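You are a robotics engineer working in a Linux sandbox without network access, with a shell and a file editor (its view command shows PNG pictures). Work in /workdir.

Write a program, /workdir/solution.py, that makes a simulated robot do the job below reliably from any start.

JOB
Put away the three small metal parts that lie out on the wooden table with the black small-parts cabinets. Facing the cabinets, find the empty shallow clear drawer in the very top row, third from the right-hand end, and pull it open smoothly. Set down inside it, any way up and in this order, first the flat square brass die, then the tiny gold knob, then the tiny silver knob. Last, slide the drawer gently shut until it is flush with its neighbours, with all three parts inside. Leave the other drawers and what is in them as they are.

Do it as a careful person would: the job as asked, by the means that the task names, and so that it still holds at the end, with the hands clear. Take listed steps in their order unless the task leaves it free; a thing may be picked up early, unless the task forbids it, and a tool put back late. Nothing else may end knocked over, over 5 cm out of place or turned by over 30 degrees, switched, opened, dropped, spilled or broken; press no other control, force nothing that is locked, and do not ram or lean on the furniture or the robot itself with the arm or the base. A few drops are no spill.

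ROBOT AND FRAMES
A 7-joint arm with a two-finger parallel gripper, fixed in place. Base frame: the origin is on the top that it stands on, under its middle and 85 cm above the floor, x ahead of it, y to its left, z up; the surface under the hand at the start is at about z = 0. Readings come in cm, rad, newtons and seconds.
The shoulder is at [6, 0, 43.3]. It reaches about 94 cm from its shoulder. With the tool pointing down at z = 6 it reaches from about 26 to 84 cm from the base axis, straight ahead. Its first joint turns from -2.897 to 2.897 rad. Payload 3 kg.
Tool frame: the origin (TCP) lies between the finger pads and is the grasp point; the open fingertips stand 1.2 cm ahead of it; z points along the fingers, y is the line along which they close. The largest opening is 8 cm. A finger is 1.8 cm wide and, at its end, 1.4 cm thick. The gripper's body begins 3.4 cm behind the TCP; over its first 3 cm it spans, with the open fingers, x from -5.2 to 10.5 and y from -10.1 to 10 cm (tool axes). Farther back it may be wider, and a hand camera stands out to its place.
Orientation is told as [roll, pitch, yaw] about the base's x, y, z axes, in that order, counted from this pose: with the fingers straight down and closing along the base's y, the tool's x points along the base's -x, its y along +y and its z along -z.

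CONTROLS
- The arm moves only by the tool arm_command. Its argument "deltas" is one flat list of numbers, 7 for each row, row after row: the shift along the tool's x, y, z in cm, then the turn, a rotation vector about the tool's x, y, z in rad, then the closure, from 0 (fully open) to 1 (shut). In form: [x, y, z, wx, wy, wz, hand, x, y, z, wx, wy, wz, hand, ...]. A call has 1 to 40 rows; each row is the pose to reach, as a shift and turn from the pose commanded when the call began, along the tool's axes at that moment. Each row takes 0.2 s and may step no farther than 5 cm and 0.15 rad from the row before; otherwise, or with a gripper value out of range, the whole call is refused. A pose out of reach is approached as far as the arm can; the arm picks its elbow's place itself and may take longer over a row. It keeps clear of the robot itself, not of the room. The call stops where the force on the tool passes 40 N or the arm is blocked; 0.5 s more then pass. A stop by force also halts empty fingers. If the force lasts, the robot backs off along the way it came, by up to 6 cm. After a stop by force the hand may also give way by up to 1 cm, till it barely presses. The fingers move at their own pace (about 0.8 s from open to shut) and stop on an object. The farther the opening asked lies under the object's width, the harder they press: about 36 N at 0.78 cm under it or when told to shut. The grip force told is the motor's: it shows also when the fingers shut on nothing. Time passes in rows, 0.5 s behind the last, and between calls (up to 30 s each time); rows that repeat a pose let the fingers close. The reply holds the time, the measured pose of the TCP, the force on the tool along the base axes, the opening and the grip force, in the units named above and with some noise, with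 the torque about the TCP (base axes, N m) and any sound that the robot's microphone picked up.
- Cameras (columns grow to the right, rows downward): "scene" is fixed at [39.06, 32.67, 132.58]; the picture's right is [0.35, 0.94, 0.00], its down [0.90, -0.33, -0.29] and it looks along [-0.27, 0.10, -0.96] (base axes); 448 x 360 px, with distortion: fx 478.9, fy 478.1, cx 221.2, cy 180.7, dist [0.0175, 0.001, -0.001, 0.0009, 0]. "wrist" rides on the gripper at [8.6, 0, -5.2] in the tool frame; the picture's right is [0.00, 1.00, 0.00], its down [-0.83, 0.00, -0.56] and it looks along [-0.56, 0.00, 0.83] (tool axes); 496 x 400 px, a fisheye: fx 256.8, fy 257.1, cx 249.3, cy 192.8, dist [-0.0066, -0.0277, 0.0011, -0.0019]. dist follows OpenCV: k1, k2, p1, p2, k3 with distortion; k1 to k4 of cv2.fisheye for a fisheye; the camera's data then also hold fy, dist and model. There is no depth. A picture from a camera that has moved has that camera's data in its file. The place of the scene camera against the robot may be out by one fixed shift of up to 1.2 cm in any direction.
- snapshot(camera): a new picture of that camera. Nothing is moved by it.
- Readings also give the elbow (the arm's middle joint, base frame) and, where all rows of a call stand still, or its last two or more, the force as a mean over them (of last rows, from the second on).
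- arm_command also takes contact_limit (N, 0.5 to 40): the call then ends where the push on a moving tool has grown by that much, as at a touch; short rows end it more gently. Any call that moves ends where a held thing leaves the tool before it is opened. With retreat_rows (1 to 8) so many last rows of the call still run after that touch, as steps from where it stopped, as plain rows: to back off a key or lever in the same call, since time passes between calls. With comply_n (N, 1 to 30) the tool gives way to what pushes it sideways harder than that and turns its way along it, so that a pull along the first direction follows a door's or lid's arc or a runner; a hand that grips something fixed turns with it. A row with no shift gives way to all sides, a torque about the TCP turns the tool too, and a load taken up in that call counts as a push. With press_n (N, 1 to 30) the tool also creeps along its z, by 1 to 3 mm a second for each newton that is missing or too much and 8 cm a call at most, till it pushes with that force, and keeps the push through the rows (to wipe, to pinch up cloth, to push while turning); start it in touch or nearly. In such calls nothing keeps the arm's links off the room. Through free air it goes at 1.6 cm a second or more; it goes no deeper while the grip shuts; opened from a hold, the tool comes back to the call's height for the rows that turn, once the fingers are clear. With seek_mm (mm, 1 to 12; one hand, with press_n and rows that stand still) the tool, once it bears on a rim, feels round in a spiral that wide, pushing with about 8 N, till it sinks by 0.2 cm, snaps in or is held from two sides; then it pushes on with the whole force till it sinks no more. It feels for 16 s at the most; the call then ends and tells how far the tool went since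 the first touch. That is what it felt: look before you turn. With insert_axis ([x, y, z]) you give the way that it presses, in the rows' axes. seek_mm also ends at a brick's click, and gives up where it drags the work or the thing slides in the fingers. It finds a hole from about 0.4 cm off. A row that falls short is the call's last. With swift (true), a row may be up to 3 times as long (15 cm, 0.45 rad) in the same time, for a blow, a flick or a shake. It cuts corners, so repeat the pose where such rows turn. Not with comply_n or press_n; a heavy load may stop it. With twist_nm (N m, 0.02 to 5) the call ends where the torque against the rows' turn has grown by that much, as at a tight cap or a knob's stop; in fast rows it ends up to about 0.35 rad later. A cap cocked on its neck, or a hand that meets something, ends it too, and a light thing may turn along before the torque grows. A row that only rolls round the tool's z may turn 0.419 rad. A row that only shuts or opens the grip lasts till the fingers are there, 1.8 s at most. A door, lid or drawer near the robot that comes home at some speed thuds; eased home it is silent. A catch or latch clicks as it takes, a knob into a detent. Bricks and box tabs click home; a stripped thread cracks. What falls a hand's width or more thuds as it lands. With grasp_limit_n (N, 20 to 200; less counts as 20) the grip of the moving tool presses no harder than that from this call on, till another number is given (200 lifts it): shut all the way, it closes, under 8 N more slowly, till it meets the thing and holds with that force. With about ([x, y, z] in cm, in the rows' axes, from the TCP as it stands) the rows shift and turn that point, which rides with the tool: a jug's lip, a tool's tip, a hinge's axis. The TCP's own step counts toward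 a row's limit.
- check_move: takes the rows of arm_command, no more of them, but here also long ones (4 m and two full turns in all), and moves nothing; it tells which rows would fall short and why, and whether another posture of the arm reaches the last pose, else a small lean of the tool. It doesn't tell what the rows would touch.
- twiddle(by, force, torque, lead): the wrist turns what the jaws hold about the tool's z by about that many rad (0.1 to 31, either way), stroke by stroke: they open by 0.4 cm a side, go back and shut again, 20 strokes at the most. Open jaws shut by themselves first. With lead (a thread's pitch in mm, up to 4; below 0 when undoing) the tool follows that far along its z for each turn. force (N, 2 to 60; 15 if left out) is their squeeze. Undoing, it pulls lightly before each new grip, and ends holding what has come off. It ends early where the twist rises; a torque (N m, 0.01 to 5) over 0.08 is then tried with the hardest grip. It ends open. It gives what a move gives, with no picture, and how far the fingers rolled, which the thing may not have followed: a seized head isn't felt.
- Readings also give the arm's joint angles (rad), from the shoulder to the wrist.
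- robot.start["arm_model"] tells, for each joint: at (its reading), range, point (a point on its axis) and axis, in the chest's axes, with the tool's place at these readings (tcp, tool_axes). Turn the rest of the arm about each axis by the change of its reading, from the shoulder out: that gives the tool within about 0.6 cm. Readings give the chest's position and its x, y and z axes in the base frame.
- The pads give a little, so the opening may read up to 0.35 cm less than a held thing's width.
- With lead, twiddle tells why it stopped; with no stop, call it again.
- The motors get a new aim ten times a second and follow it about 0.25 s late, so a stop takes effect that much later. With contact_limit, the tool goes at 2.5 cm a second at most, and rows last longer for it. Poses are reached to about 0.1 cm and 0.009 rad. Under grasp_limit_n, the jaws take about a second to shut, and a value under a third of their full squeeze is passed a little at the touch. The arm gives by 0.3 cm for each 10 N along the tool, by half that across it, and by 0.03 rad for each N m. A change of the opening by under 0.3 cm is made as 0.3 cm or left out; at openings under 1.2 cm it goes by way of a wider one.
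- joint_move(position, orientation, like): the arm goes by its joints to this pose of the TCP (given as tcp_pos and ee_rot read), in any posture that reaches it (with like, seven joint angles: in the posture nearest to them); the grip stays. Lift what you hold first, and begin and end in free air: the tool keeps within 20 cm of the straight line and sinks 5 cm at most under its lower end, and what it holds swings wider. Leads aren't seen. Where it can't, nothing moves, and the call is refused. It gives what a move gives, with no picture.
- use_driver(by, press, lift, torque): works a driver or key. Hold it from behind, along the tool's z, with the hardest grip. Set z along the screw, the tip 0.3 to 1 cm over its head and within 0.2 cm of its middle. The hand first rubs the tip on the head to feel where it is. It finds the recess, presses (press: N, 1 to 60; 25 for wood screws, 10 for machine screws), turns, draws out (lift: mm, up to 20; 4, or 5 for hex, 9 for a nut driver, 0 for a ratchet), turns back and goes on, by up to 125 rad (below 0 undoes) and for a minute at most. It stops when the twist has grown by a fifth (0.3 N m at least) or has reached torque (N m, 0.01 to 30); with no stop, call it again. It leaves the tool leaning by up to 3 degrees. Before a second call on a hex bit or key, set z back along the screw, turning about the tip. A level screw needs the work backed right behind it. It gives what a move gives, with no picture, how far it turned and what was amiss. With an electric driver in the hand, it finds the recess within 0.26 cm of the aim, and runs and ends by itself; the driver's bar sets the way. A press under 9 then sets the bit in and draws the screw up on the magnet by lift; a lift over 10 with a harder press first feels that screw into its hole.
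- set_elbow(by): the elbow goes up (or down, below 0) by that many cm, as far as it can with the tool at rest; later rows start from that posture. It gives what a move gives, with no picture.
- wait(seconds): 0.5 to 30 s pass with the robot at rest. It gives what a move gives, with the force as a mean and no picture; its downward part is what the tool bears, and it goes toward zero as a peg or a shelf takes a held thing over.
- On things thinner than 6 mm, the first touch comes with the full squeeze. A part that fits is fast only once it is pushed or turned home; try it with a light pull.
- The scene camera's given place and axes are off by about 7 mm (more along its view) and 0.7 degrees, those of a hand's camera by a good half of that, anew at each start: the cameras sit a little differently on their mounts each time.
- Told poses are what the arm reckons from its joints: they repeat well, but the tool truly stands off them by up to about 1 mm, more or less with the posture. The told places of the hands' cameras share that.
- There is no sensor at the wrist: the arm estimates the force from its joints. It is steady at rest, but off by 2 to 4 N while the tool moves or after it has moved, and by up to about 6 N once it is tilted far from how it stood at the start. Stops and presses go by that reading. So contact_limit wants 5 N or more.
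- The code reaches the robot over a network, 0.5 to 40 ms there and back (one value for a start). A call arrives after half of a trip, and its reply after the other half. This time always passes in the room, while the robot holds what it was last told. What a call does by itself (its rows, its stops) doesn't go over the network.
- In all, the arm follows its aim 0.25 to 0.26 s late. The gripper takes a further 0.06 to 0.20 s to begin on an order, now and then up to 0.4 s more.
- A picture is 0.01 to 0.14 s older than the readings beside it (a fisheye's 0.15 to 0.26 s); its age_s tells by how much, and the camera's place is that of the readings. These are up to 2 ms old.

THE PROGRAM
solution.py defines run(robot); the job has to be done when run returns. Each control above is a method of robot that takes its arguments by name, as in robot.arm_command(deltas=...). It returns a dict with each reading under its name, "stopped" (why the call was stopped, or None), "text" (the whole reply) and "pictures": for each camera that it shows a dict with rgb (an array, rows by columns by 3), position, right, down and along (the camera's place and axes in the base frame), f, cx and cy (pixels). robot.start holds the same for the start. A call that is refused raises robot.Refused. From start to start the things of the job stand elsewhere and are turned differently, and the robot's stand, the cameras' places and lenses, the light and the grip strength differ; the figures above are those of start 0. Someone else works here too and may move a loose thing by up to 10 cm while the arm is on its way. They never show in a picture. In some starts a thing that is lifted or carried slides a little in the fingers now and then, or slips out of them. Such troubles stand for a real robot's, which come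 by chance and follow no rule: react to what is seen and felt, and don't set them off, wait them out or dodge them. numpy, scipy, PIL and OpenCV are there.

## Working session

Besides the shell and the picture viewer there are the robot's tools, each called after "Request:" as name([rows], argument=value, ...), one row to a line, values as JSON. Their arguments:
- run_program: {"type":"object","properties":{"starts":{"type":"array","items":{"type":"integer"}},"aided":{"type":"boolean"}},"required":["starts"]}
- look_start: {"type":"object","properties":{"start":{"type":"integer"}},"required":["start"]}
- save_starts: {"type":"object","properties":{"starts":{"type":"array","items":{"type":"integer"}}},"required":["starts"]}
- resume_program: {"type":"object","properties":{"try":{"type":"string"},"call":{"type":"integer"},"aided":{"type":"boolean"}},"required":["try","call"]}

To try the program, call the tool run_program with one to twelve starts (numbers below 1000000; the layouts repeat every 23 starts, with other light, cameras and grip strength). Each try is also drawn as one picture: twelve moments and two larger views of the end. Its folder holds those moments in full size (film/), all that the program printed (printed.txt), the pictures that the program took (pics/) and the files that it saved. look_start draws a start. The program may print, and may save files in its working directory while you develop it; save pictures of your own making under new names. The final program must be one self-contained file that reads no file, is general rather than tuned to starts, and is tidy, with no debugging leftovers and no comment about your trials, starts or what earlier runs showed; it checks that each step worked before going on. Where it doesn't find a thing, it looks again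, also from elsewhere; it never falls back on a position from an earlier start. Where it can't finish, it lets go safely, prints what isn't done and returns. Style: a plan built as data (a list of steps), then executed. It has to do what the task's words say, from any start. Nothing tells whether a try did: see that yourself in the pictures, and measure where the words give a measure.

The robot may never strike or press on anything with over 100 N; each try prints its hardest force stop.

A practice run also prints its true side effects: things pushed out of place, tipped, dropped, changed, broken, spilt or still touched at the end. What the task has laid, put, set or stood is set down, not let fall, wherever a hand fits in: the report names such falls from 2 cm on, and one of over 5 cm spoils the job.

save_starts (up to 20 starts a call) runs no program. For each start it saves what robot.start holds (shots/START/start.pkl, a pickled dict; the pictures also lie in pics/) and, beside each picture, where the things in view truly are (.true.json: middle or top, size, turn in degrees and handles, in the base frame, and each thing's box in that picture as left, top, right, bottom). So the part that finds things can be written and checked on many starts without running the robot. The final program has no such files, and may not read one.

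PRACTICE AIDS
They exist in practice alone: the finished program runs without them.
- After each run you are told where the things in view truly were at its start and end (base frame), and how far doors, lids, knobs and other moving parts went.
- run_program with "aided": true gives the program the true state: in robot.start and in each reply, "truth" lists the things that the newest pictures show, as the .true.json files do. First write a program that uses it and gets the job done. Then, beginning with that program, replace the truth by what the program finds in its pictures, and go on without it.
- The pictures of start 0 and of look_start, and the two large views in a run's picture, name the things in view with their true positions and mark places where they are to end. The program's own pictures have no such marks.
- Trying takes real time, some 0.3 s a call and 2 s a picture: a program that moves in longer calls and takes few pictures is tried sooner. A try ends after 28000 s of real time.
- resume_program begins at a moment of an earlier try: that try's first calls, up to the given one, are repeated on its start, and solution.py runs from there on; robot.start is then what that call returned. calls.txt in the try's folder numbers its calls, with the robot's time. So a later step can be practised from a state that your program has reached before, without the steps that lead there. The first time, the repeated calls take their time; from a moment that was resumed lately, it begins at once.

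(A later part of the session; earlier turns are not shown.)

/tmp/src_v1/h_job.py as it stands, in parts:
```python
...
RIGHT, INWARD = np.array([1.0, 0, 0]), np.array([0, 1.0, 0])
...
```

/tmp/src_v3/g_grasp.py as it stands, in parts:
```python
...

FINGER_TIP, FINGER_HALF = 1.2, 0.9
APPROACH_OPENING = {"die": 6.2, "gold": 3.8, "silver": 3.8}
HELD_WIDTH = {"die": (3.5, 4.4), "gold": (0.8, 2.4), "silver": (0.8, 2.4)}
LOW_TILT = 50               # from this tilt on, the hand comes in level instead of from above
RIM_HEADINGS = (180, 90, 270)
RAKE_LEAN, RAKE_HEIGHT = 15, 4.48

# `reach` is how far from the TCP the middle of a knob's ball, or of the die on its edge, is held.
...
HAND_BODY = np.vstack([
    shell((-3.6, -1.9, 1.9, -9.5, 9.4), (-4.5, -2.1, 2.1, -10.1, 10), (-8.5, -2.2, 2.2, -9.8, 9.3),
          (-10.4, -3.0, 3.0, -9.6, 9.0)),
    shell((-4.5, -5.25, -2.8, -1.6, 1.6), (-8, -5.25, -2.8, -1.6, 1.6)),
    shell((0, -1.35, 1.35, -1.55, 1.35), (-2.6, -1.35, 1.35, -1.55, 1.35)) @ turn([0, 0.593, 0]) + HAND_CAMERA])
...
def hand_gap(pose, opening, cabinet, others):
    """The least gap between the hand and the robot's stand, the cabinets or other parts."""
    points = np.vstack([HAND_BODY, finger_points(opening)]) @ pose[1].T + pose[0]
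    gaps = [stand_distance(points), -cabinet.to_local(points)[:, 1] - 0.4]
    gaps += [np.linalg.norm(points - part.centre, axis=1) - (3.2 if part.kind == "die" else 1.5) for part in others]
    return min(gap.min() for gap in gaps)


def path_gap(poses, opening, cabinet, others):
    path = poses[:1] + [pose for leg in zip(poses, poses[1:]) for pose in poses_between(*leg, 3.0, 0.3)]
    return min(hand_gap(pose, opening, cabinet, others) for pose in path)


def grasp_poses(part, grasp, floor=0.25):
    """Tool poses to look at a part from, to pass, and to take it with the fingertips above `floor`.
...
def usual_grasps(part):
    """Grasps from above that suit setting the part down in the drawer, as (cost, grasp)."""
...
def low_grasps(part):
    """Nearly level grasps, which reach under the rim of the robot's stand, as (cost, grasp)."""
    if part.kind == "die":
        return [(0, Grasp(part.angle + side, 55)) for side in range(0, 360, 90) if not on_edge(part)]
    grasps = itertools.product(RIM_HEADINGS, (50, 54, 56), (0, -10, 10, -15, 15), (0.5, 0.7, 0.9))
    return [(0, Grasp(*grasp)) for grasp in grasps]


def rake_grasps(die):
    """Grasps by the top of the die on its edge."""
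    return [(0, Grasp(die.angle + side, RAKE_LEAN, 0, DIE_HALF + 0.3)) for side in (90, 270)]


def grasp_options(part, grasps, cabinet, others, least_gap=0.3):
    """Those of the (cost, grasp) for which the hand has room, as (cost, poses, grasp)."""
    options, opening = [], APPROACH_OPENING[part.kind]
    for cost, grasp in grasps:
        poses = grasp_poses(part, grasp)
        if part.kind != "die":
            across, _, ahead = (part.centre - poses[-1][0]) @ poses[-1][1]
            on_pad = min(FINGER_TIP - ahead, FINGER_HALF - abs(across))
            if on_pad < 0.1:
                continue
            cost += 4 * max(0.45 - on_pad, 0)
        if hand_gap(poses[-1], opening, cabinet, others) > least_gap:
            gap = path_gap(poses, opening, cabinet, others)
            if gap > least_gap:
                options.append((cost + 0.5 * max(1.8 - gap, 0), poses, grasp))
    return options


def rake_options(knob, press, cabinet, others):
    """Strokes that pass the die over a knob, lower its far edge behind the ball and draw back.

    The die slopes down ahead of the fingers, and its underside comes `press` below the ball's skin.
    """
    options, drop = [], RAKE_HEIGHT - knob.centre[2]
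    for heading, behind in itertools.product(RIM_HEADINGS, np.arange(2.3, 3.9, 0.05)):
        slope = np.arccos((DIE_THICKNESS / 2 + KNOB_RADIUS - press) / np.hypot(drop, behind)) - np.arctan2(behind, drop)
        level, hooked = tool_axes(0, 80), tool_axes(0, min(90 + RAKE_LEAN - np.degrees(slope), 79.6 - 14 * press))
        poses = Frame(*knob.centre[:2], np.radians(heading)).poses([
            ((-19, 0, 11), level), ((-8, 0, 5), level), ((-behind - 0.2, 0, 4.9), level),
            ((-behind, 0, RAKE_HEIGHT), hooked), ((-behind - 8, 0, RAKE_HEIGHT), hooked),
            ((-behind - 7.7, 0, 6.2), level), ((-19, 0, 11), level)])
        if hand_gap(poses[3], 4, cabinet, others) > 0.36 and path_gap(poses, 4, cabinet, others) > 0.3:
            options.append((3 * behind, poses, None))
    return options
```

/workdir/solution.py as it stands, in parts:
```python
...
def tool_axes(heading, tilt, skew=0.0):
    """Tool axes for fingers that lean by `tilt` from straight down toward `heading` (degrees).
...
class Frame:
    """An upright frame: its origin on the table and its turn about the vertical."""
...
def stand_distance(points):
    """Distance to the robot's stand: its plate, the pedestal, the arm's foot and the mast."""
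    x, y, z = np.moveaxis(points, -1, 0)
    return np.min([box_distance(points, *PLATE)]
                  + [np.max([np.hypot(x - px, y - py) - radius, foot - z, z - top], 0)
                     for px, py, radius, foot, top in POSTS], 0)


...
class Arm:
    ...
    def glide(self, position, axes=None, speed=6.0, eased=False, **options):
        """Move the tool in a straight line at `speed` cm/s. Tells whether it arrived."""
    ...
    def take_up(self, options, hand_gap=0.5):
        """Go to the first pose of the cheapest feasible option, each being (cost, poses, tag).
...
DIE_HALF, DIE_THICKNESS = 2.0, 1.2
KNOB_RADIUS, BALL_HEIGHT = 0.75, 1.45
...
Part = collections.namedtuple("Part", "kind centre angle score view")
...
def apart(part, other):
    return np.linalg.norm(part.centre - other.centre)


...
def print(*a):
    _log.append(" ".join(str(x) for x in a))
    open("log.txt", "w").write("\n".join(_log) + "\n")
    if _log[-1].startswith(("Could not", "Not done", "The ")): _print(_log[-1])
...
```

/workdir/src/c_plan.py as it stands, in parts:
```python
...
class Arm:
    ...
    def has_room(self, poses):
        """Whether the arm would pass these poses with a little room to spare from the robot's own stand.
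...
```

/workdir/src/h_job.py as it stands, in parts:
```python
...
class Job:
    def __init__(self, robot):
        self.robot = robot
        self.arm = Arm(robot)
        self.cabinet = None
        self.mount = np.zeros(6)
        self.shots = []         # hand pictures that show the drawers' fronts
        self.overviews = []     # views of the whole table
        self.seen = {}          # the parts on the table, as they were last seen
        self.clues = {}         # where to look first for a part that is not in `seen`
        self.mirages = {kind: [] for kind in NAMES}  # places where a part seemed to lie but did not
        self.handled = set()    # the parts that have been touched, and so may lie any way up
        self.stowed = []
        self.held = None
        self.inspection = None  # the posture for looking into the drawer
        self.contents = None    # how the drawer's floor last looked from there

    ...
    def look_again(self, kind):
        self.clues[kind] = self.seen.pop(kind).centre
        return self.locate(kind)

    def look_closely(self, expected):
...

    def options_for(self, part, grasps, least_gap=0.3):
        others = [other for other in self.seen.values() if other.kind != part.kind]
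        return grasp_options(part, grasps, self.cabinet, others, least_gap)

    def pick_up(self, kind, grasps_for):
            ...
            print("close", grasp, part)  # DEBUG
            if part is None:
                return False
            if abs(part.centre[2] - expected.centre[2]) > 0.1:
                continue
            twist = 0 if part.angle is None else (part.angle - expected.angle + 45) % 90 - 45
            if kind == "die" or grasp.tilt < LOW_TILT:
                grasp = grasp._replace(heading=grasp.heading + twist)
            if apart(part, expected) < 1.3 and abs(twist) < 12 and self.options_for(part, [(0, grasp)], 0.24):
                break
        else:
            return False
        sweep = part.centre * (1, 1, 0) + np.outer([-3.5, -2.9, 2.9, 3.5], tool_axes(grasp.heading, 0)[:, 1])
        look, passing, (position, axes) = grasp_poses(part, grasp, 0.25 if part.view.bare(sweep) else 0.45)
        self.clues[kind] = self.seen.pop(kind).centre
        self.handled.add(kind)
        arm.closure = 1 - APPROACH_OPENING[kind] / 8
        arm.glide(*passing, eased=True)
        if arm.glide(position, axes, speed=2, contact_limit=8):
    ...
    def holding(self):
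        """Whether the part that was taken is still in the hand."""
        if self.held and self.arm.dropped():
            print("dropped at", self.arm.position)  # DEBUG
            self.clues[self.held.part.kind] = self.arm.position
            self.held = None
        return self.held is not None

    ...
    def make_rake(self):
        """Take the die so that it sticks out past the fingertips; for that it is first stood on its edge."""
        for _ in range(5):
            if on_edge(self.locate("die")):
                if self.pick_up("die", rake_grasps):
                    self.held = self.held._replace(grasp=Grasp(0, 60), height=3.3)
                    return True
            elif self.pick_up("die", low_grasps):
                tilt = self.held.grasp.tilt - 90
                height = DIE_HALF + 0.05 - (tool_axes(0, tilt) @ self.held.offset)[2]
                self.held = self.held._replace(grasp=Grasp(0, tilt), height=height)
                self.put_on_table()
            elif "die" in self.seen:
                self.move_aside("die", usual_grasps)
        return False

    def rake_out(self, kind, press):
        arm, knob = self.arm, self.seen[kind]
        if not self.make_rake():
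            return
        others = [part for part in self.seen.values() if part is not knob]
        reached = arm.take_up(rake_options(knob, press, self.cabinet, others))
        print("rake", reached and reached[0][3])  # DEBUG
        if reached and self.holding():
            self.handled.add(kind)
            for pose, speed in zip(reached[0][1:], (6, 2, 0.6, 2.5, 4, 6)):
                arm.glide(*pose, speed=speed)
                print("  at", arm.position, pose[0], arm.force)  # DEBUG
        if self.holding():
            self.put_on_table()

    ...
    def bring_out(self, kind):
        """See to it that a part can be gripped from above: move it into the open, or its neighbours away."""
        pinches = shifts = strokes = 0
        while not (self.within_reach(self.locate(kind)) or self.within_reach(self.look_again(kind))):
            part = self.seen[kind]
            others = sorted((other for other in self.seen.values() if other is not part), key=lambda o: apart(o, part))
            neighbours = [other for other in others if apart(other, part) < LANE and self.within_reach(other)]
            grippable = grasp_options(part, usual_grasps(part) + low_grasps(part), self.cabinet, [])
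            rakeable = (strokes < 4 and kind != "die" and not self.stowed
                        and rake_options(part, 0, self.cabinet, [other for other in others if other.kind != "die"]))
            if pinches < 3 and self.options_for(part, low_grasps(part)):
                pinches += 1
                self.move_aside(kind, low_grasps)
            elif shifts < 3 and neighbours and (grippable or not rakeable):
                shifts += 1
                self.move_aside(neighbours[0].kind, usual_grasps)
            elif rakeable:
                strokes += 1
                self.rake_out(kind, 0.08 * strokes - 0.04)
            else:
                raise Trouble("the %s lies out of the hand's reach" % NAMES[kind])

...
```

```bash
cd /workdir; cat src/d_cam.py src/e_cabinet.py; cat dev/e10.py; ls runs | tail -20
```

```text
# ---------------------------------------------------------------- cameras

class Picture:
    """A picture with the camera that took it. `mount` corrects the camera's told place and axes."""

    def __init__(self, data, mount=np.zeros(6)):
        self.data = data
        self.rgb = data["rgb"]
        told = np.array([data["right"], data["down"], data["along"]], float)
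        self.position = np.array(data["position"], float) + mount[:3] @ told
        self.axes = turn(mount[3:]) @ told
        self.focal = np.array([data["f"], data.get("fy", data["f"])])
        self.centre = np.array([data["cx"], data["cy"]])
        self.dist = np.array(data.get("dist", np.zeros(5)), float)
        self.fisheye = data.get("model") == "fisheye"

    def bend(self, angle):
        k, a = self.dist, angle * angle
        return 1 + a * (k[0] + a * (k[1] + a * (k[2] + a * k[3])))

    def project(self, points):
        p = (np.asarray(points, float) - self.position) @ self.axes.T
        if self.fisheye:
            r = np.hypot(p[..., 0], p[..., 1]) + 1e-9
            angle = np.minimum(np.arctan2(r, p[..., 2]), 1.45)
            flat = p[..., :2] * (angle * self.bend(angle) / r)[..., None]
        else:
            x, y = np.moveaxis(np.clip(p[..., :2] / np.maximum(p[..., 2:], 1e-3), -1.5, 1.5), -1, 0)
            k1, k2, p1, p2, k3 = self.dist
            r = x * x + y * y
            g = 1 + r * (k1 + r * (k2 + r * k3))
            flat = np.stack([x * g + 2 * p1 * x * y + p2 * (r + 2 * x * x),
                             y * g + p1 * (r + 2 * y * y) + 2 * p2 * x * y], -1)
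        return flat * self.focal + self.centre

    def rays(self, pixels):
        flat = (np.asarray(pixels, float) - self.centre) / self.focal
        if self.fisheye:
            r = np.linalg.norm(flat, axis=-1, keepdims=True) + 1e-9
            angle = r
            for _ in range(10):
                angle = r / self.bend(angle)
            return np.concatenate([flat * np.sin(angle) / r, np.cos(angle)], -1) @ self.axes
        flat = cv2.undistortPoints(flat.reshape(-1, 1, 2), np.eye(3), self.dist).reshape(flat.shape)
        return unit(np.concatenate([flat, np.ones(flat.shape[:-1] + (1,))], -1)) @ self.axes

    def at_height(self, pixels, z):
        rays = self.rays(pixels)
        return self.position + rays * (z - self.position[2]) / np.minimum(rays[..., 2:], -1e-3)

    def sample(self, image, points):
        """Values of an image of this picture's size where a grid of points shows in it."""
        pixels = self.project(points).astype(np.float32)
        return cv2.remap(image, pixels[..., 0], pixels[..., 1], cv2.INTER_LINEAR)

    def shows(self, pixels):
        """Whether pixels lie in the picture, clear of the fisheye's rim and of the open hand."""
        x, y = pixels[..., 0], pixels[..., 1]
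        height, width = self.rgb.shape[:2]
        inside = (x > 3) & (y > 3) & (x < width - 4) & (y < height - 4)
        if not self.fisheye:
            return inside
        side = abs(x - self.centre[0])
        y = y - self.centre[1]
        return inside & (np.hypot(side, y) < 245) & (y < 150 - side ** 2 / 1100) & ((y < 45) | (side < 65))

    def past_robot(self, points, q):
        """Whether the lines of sight to points miss the arm and its stand."""
        rays, distance = unit(points - self.position), np.linalg.norm(points - self.position, axis=1)
        keep = ARM_BALLS if self.fisheye else slice(None)
        offset = ball_centres(q)[keep] - self.position
        along = rays @ offset.T
        arm = (along > 0) & ((offset ** 2).sum(1) - along ** 2 < (BALL_RADIUS[keep] + 1) ** 2)
        free = ~(arm & (along < distance[:, None])).any(1)
        posts = [np.array([[x - r, y - r, foot], [x + r, y + r, top]]) for x, y, r, foot, top in POSTS[1:]]
        for box in [PLATE + [[-0.4], [0.4]]] + posts:
            free &= box_entry(self.position, rays, *box)[0] > distance
        return free


HAND_CAMERA = np.array([8.6, -0.1, -5.2])
HAND_CAMERA_AXES = np.array([[0, 1, 0], [-0.829, 0, -0.559], [-0.559, 0, 0.829]])


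def viewpoint(eye, target, upward):
    """The tool pose that puts the hand camera at `eye`, facing `target`, with `upward` at the top."""
    along = unit(target - eye)
    right = unit(np.cross(along, upward))
    axes = np.array([right, np.cross(along, right), along]).T @ unit(HAND_CAMERA_AXES)
    return eye - axes @ HAND_CAMERA, axes


# ---------------------------------------------------------------- finding the cabinets

# Odds of a dark, a wooden and a grey pixel on: the background, the table, a cabinet's shell, its front.
SURFACE_ODDS = np.log([[0.15, 0.08, 0.77], [0.05, 0.87, 0.08], [0.92, 0.03, 0.05], [0.20, 0.10, 0.70]])


def sorted_pixels(picture, q):
    """Rays of a spread of pixels off the robot, and whether each is dark (0), wooden (1) or grey (2)."""
    height, width = picture.rgb.shape[:2]
    pixels = np.stack(np.meshgrid(np.arange(4, width, 5), np.arange(4, height, 5)), -1).reshape(-1, 2)
    pixels = pixels[picture.shows(pixels)]
    rays = picture.rays(pixels)
    free = picture.past_robot(picture.position + 500 * rays, q)
    pixels, rays = pixels[free], rays[free]
    colour = cv2.blur(picture.rgb.astype(np.float32), (5, 5))[pixels[:, 1], pixels[:, 0]] + 4
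    light = colour.mean(1) / np.percentile(colour.mean(1), 85)
    warmth = np.log(colour[:, 0] / colour[:, 2])
    wooden = warmth > np.percentile(warmth[light > 0.6], 15) + 0.2
    return rays, np.where(light < 0.27, 0, np.where(wooden, 1, 2))


def locate_roughly(views):
    """The cabinet frame that explains the pictures best, and how much better than no furniture."""
    rng = np.random.default_rng(0)
    samples = []
    for picture, q in views:
        rays, kinds = sorted_pixels(picture, q)
        order = rng.permutation(len(kinds))
        gain = (SURFACE_ODDS - SURFACE_ODDS[0])[:, kinds[order]]
        samples.append((picture.position, rays[order].astype(np.float32), gain))

    def fit(yaw, stands, count):
        """Mean gain in odds for each place of the robot's base in the cabinet frame."""
        axes, total = turn([0, 0, yaw]), 0
        for position, rays, gain in samples:
            origin = (position @ axes + np.c_[stands, np.zeros(len(stands))])[:, None]
            local = rays[:count] @ axes
            surface = np.isfinite(box_entry(origin, local, TABLE[0] * (1, 1, 0.1), TABLE[1])[0]).astype(int)
            nearest = np.inf
            for box in CABINETS:
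                distance, face = box_entry(origin, local, *box)
                surface = np.where(distance < nearest, 2 + (face == 1), surface)
                nearest = np.minimum(nearest, distance)
            total = total + gain[surface, np.arange(len(local))].mean(1)
        return total / len(samples)

    stands = np.array(list(itertools.product(np.arange(-65, 31, 5.0), np.arange(-42, -17, 8.0))))
    trials = []
    for yaw in np.arange(0, 2 * np.pi, 0.13):
        gains = fit(yaw, stands, 500)
        trials.append((gains.max(), *stands[gains.argmax()], yaw * 40))
    fits = [minimize(lambda x: -fit(x[2] / 40, x[None, :2], 6000)[0], guess[1:], method="Nelder-Mead",
                     options={"initial_simplex": guess[1:] + 3 * np.eye(4, 3), "xatol": 0.1, "fatol": 1e-3})
            for guess in sorted(trials)[-3:]]
    best = min(fits, key=lambda result: result.fun)
    yaw = best.x[2] / 40
    x, y, _ = -turn([0, 0, yaw]) @ (*best.x[:2], 0)
    return Frame(x, y, yaw), -best.fun


def find_bars(picture, cabinet, reach):
    """Where pieces of the dark bars between the drawers show: (pixel, point on the bar, its direction)."""
    across, found = np.array([1.0, 0, 0]), []
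    pieces = ([((x, BAR_DEPTH, z), across, UP, 1.6) for x in UPRIGHT_BARS for z in ROWS]
              + [((x, BAR_DEPTH, z), UP, across, 2.8) for z in LEVEL_BARS for x in COLUMNS])
    grey = picture.rgb.astype(np.float32).mean(2)
    eye = cabinet.to_local(picture.position)
    offsets = np.arange(-reach - 1.2, reach + 1.21, 0.05)
    for point, normal, along, half in pieces:
        point = np.array(point)
        grid = cabinet.to_base(point + offsets[:, None] * normal + np.linspace(-half, half, 13)[:, None, None] * along)
        pixels = picture.project(grid)
        if not picture.shows(pixels).all() or np.linalg.norm(pixels[6, 20] - pixels[6, 0]) < 3:
            continue
        profile = picture.sample(grey, grid).mean(0)
        k = 24 + profile[24:-24].argmin()
        sides = [profile[k::-1], profile[k:]]
        light = [np.percentile(side, 80) for side in sides]
        if profile[k] > 0.7 * min(light):
            continue
        edges = []
        for side, level in zip(sides, profile[k] + 0.55 * (np.array(light) - profile[k])):
            i = np.argmax(side > level)
            edges.append(0.05 * np.interp(level, side[i - 1:i + 1], [i - 1, i]))
        if not 0.5 < sum(edges) < 1.9:
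            continue
        offset = offsets[k] + (edges[1] - edges[0]) / 2
        if along is UP:  # the drawers' sides show through their fronts and shift the bar toward the viewer
            offset -= 0.14 * np.tanh((eye[0] - point[0]) / -eye[1] / 0.08)
        found.append((picture.project(cabinet.to_base(point + offset * normal)), point, along))
    return found


def locate_exactly(cabinet, shots, mount):
    """Fit the cabinet frame and the hand camera's mount to the bars seen in several hand pictures.

    Returns both, and the number of bar pieces that agree with the fit.
    """
    x = np.r_[cabinet.pose, mount]
    for reach in (2.0, 1.0, 0.6):
        seen = [(shot, find_bars(Picture(shot, x[3:]), Frame(*x[:3]), reach)) for shot in shots]
        seen = [(shot, *map(np.array, zip(*bars))) for shot, bars in seen if bars]
        if not seen:
            return cabinet, mount, 0

        def misses(x):
            frame, parts = Frame(*x[:3]), []
            for shot, pixels, points, directions in seen:
                picture = Picture(shot, x[3:])
                planes = unit(np.cross(frame.to_base(points) - picture.position, directions @ frame.axes.T))
                parts.append((planes * picture.rays(pixels)).sum(1) * picture.focal[0])
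            return np.concatenate(parts + [x[3:6] * 1.5, x[6:] * 60])

        fit = least_squares(misses, x, loss="soft_l1", f_scale=0.4)
        x = fit.x
    return Frame(*x[:3]), x[3:], int((abs(fit.fun[:-6]) < 0.8).sum())
def run(robot):
    import re,json
    arm=Arm(robot); arm.closure=1
    F=Frame(30.2,32.15,0)
    arm.glide(np.array([15,9.95,5.0]),tool_axes(180,75),speed=2)
    # an exact commanded pose
    q,ok=solve_postures(np.array([22,5,9.0]),tool_axes(180,65),arm.q[None])
    arm.glide(np.array([21,5,8.0]),tool_axes(180,65),speed=5)
    arm.hop(q[0]); P,A=tool_pose(q[0])
    _print(arm.position,P)
    C=[(t,0,z,9.95,0.5) for t,z in((80,4.9),(80,4.54),(79,4.45),(78,4.35),(77,4.25),(76,4.15),(75,4.06),(74,3.96),(72,3.75),(70,3.55),(80,5.5),(77,4.7))]
    C+=[(t,0,z,y,0.5) for t,z in((80,4.9),(79,4.45),(75,4.06)) for y in(0,-8)]
    for t in(33,48,50,54,56):
        for s in((0,-10,10,-15,15) if t>=50 else (0,)):
            z=grasp_poses(Part('gold',np.array([12,0,1.45]),None,1,None),Grasp(180,t,s,0.7))[-1][0][2]
            for y in((-8,0,4,10) if s in(0,10) and t!=54 else (-8,10)): C.append((t,s,z,y,0.525))
    out=[]
    for t,s,z,y,g in C:
        ax=tool_axes(180,t,s)
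        x0=next(x for x in np.arange(25,5,-0.05) if hand_gap((np.array([x,y,z]),ax),3.9,F,[])<0.5)
        xs=x0+1.3-0.07*np.arange(40)
        d=np.array([np.r_[(np.array([x,y,z])-P)@A,rotvec_of(A.T@ax),g] for x in xs])
        txt=robot.check_move(deltas=d.ravel().tolist())["text"]
        m=re.search(r"row (\d+): ([^;]*); short by ([\d.]+)",txt)
        if m:
            xb=xs[int(m[1])-1]+0.33
            out.append((t,s,z,y,x0,xb))
            print(t,s,round(z,2),y,'model %.2f robot %.2f gap %.2f'%(x0,xb,hand_gap((np.array([xb,y,z]),ax),3.9,F,[])),m[1],m[2][-22:],m[3])
        else: print(t,s,round(z,2),y,'model %.2f'%x0,txt[:50])
    json.dump(np.array(out).tolist(),open('b.json','w'))
031_start121
031_start122
031_start123
031_start125
032_start124
032_start126
032_start127
032_start129
032_start130
032_start131
032_start132
032_start134
032_start135
032_start136
032_start145
034_start135
035_start135
036_start135
037_start135
038_start135
```

```bash
cd /workdir; cp -r src /tmp/src_v4; cat > /tmp/e1.py <<'EOF'
import sys; sys.path.insert(0,'dev'); from ed import sub
s=open('src/g_grasp.py').read()
i=s.index('def rake_options')
s=s[:i]+'''def rake_pose(tilt):
    """The lowest tool pose of this tilt that has the rake's edge over the origin."""
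    axes = tool_axes(0, tilt)
    return np.array([-axes[0] @ RAKE_END[0], 0, 0.15 - (HAND_BODY @ axes[2]).min()]), axes


def rake_options(knob, press, cabinet, others):
    """Strokes that pass the die over a knob, lower its far edge and draw back, as (cost, poses, heading).

    The die slopes down ahead of the fingers. Its edge goes as far `past` the ball's middle as there is room
    for, and so low that it hooks the ball or, short of that, bears on it by `press`.
    """
    tilts = np.arange(72, 81)
    edge_heights = [position[2] + axes[2] @ RAKE_END[0] for position, axes in map(rake_pose, tilts)]
    options, level = [], tool_axes(0, 80)
    for heading, past, y in itertools.product(RIM_HEADINGS, np.arange(1.2, 0.05, -0.1), (0, -0.8, 0.8)):
        above_middle = max(0.5 - press, (KNOB_RADIUS - press - 0.47 * past) / 0.88)
        position, hooked = rake_pose(np.interp(knob.centre[2] + above_middle, edge_heights, tilts))
        x, _, z = position + past * RIGHT
        poses = Frame(*knob.centre[:2], np.radians(heading)).poses([
            ((-19, 0, 11), level), ((-8, y, 5), level), ((x - 0.2, y, 4.9), level), ((x, y, z), hooked),
            ((x - 8, y, z), hooked), ((x - 7.7, y, 6.2), level), ((-19, 0, 11), level)])
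        end_gap = min(stand_distance(RAKE_END @ axes.T + position).min() for position, axes in poses[2:4])
        if end_gap > 0.3 and hand_gap(poses[3], 4, cabinet, others) > 0.3 and path_gap(poses, 4, cabinet, others) > 0.25:
            options.append((0.3 * abs(y) + 3 * (1.2 - past), poses, heading))
    return sorted(options, key=lambda option: option[0])
'''
open('src/g_grasp.py','w').write(s)
sub('g_grasp.py','RAKE_LEAN, RAKE_HEIGHT = 15, 4.48\n','''RAKE_LEAN, RAKE_LENGTH = 15, 4.5
# The far end of the die when it is held as a rake, in the tool's axes; first the middle of its lower edge.
RAKE_END = np.array(list(itertools.product((-0.6, 0.6), (0, -2, 2), [-RAKE_LENGTH]))) @ tool_axes(0, RAKE_LEAN)
''')
sub('g_grasp.py','RAKE_LEAN, 0, DIE_HALF + 0.3))','RAKE_LEAN, 0, RAKE_LENGTH - DIE_HALF))')
sub('h_job.py','height=3.3)','height=3.45)')
sub('h_job.py','''        reached = arm.take_up(rake_options(knob, press, self.cabinet, others))
        print("rake", reached and reached[0][3])  # DEBUG
        if reached and self.holding():
            self.handled.add(kind)
            for pose, speed in zip(reached[0][1:], (6, 2, 0.6, 2.5, 4, 6)):
                arm.glide(*pose, speed=speed)
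''','''        options = rake_options(knob, press, self.cabinet, others)
        reached = arm.take_up(options)
        strokes = [poses for _, poses, heading in options if reached and heading == reached[1]]
        stroke = next((poses for poses in strokes if self.holding() and arm.has_room(poses[1:4])), None)
        print("rake", knob.centre, knob.angle, len(strokes), strokes and strokes[0][3][0], stroke and stroke[3][0])  # DEBUG
        if stroke:
            self.disturb(kind)
            for pose, speed in zip(stroke[1:], (6, 2, 0.6, 2.5, 4, 6)):
                arm.glide(*pose, speed=speed)
''')
sub('h_job.py','self.rake_out(kind, 0.08 * strokes - 0.04)','self.rake_out(kind, 0.06 * (strokes + 1))')
sub('h_job.py','''    def options_for(self, part, grasps, least_gap=0.3):
        others = [other for other in self.seen.values() if other.kind != part.kind]
        return grasp_options(part, grasps, self.cabinet, others, least_gap)
''','''    def options_for(self, part, grasps, slack=0.0):
        others = [other for other in self.seen.values() if other.kind != part.kind]
        return grasp_options(part, grasps, self.cabinet, others, self.least_gaps.get(part.kind, LEAST_GAP) - slack)

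    def allowed(self, part, grasp):
        """Whether the robot lets its hand as near to its stand as a grasp needs. If not, more room is asked for."""
        poses = grasp_poses(part, grasp)
        gap = path_gap(poses, APPROACH_OPENING[part.kind], self.cabinet, [])
        print("allowed", gap, gap > 1.5 or self.arm.has_room(poses[1:]))  # DEBUG
        if gap > 1.5 or self.arm.has_room(poses[1:]):
            return True
        self.least_gaps[part.kind] = max(gap + 0.05, LEAST_GAP)
        return False

    def disturb(self, kind):
        self.handled.add(kind)
        self.least_gaps.pop(kind, None)
''')
sub('h_job.py','''            if apart(part, expected) < 1.3 and abs(twist) < 12 and self.options_for(part, [(0, grasp)], 0.24):
                break
''','''            if (apart(part, expected) < 1.3 and abs(twist) < 12
                    and self.options_for(part, [(0, grasp)], 0.06) and self.allowed(part, grasp)):
                break
''')
sub('h_job.py','''        self.clues[kind] = self.seen.pop(kind).centre
        self.handled.add(kind)
''','''        self.clues[kind] = self.seen.pop(kind).centre
        self.disturb(kind)
''')
sub('h_job.py','''        self.stowed = []
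''','''        self.least_gaps = {}    # for a part by the robot's stand, the room that the hand has been found to need
        self.stowed = []
''')
sub('g_grasp.py','def grasp_options(part, grasps, cabinet, others, least_gap=0.3):','def grasp_options(part, grasps, cabinet, others, least_gap):')
sub('g_grasp.py','FINGER_TIP, FINGER_HALF = 1.2, 0.9\n','FINGER_TIP, FINGER_HALF = 1.2, 0.9\nLEAST_GAP = 0.3\n')
sub('h_job.py','''            grippable = grasp_options(part, usual_grasps(part) + low_grasps(part), self.cabinet, [])
''','''            grippable = grasp_options(part, usual_grasps(part) + low_grasps(part), self.cabinet, [],
                                      self.least_gaps.get(kind, LEAST_GAP))
''')
EOF
python3 /tmp/e1.py; dev/mk.sh; cat > /tmp/t.py <<'EOF'
import sys,time; sys.path.insert(0,'/workdir')
import os; os.chdir('/tmp')
from solution import *
import builtins; print=builtins.print
F=Frame(30.2,32.15,0)
for c,a in (((8.4,10,1.45),None),((8.75,9.9,.75),30),((10.2,10,.75),180),((11.5,4,.75),180),((11.9,0,1.45),None),((9,-9,1.45),None),((2,15,1.45),None)):
    k=Part('gold',np.array(c),a,1,None)
    t=time.time(); o=rake_options(k,0.12,F,[]); print(c,len(o),round(time.time()-t,2))
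    for cost,p,h in o[:3]+o[-1:]:
        pos,ax=p[3]; print('  ',round(cost,2),h,pos,np.degrees(np.arccos(-ax[2,2])).round(1),pos+ax@RAKE_END[0],round(hand_gap(p[3],4,F,[]),2),round(path_gap(p,4,F,[]),2))
EOF
python3 /tmp/t.py; head -14 runs/038_start135/log.txt
```

```text
(8.4, 10, 1.45) 6 0.08
   2.04 180 [11.56 10.8   4.39] 78.5 [ 7.8  10.8   1.85] 0.31 0.31
   2.34 180 [11.67 10.8   4.42] 78.8 [ 7.9 10.8  1.9] 0.43 0.43
   2.64 180 [11.79 10.8   4.46] 79.1 [ 8.   10.8   1.95] 0.56 0.56
   3.54 180 [12.12 10.8   4.54] 80.0 [ 8.3  10.8   2.09] 0.94 0.66
(8.75, 9.9, 0.75) 6 0.08
   2.04 180 [11.7  10.7   3.97] 74.1 [ 8.15 10.7   1.15] 0.33 0.33
   2.34 180 [11.82 10.7   4.  ] 74.5 [ 8.25 10.7   1.2 ] 0.43 0.43
   2.64 180 [11.94 10.7   4.04] 74.8 [ 8.35 10.7   1.25] 0.55 0.55
   3.54 180 [12.28 10.7   4.13] 75.8 [ 8.65 10.7   1.41] 0.92 0.7
(10.2, 10, 0.75) 32 0.25
   0.0 180 [12.55 10.    3.96] 74.0 [ 9.   10.    1.13] 1.11 0.77
   0.24 180 [12.55 10.8   3.96] 74.0 [ 9.   10.8   1.13] 1.11 0.77
   0.3 180 [12.65 10.    3.96] 74.0 [ 9.1  10.    1.13] 1.21 0.79
   3.54 180 [13.73  9.2   4.13] 75.8 [10.1   9.2   1.41] 1.66 1.09
(11.5, 4, 0.75) 0 0.02
(11.9, 0, 1.45) 2 0.03
   3.54 180 [15.62  0.8   4.54] 80.0 [11.8   0.8   2.09] 1.74 1.42
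   3.54 180 [15.62 -0.8   4.54] 80.0 [11.8  -0.8   2.09] 1.74 1.42
   3.54 180 [15.62 -0.8   4.54] 80.0 [11.8  -0.8   2.09] 1.74 1.42
(9, -9, 1.45) 6 0.07
   2.94 180 [12.5  -9.8   4.49] 79.5 [ 8.7  -9.8   2.01] 1.07 0.76
   2.94 90 [  9.8  -12.5    4.49] 79.5 [ 9.8  -8.7   2.01] 1.32 0.99
   3.24 180 [12.62 -9.8   4.52] 79.8 [ 8.8  -9.8   2.06] 1.09 0.78
   3.54 90 [  9.8  -12.72   4.54] 80.0 [ 9.8  -8.9   2.09] 1.35 1.07
(2, 15, 1.45) 0 0.11
80 0 4.9 9.95 model 11.65 robot 13.28 gap 0.91 1  meet the robot's body 4.2
80 0 4.54 9.95 model 11.65 robot 11.60 gap 0.42 25  meet the robot's body 0.3
79 0 4.45 9.95 model 11.70 robot 11.58 gap 0.35 26  meet the robot's body 0.4
78 0 4.35 9.95 model 11.75 robot 11.63 gap 0.36 26  meet the robot's body 0.3
77 0 4.25 9.95 model 11.80 robot 11.61 gap 0.30 27  meet the robot's body 0.3
76 0 4.15 9.95 model 11.80 robot 11.61 gap 0.28 27  meet the robot's body 0.3
75 0 4.06 9.95 model 11.85 robot 11.59 gap 0.25 28  meet the robot's body 0.4
74 0 3.96 9.95 model 11.90 robot 11.64 gap 0.28 28  meet the robot's body 0.3
72 0 3.75 9.95 model 11.90 robot 11.50 gap 0.33 30  meet the robot's body 0.4
70 0 3.55 9.95 model 11.90 robot 11.50 gap 0.29 30  meet the robot's body 0.3
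80 0 5.5 9.95 model 13.90 robot 13.71 gap 0.47 27  meet the robot's body 0.4
77 0 4.7 9.95 model 11.80 robot 11.82 gap 0.50 24  meet the robot's body 0.3
80 0 4.9 0 model 12.65 robot 12.95 gap 0.77 20  meet the robot's body 0.3
80 0 4.9 -8 model 11.80 robot 13.43 gap 0.97 1  meet the robot's body 6.0
```

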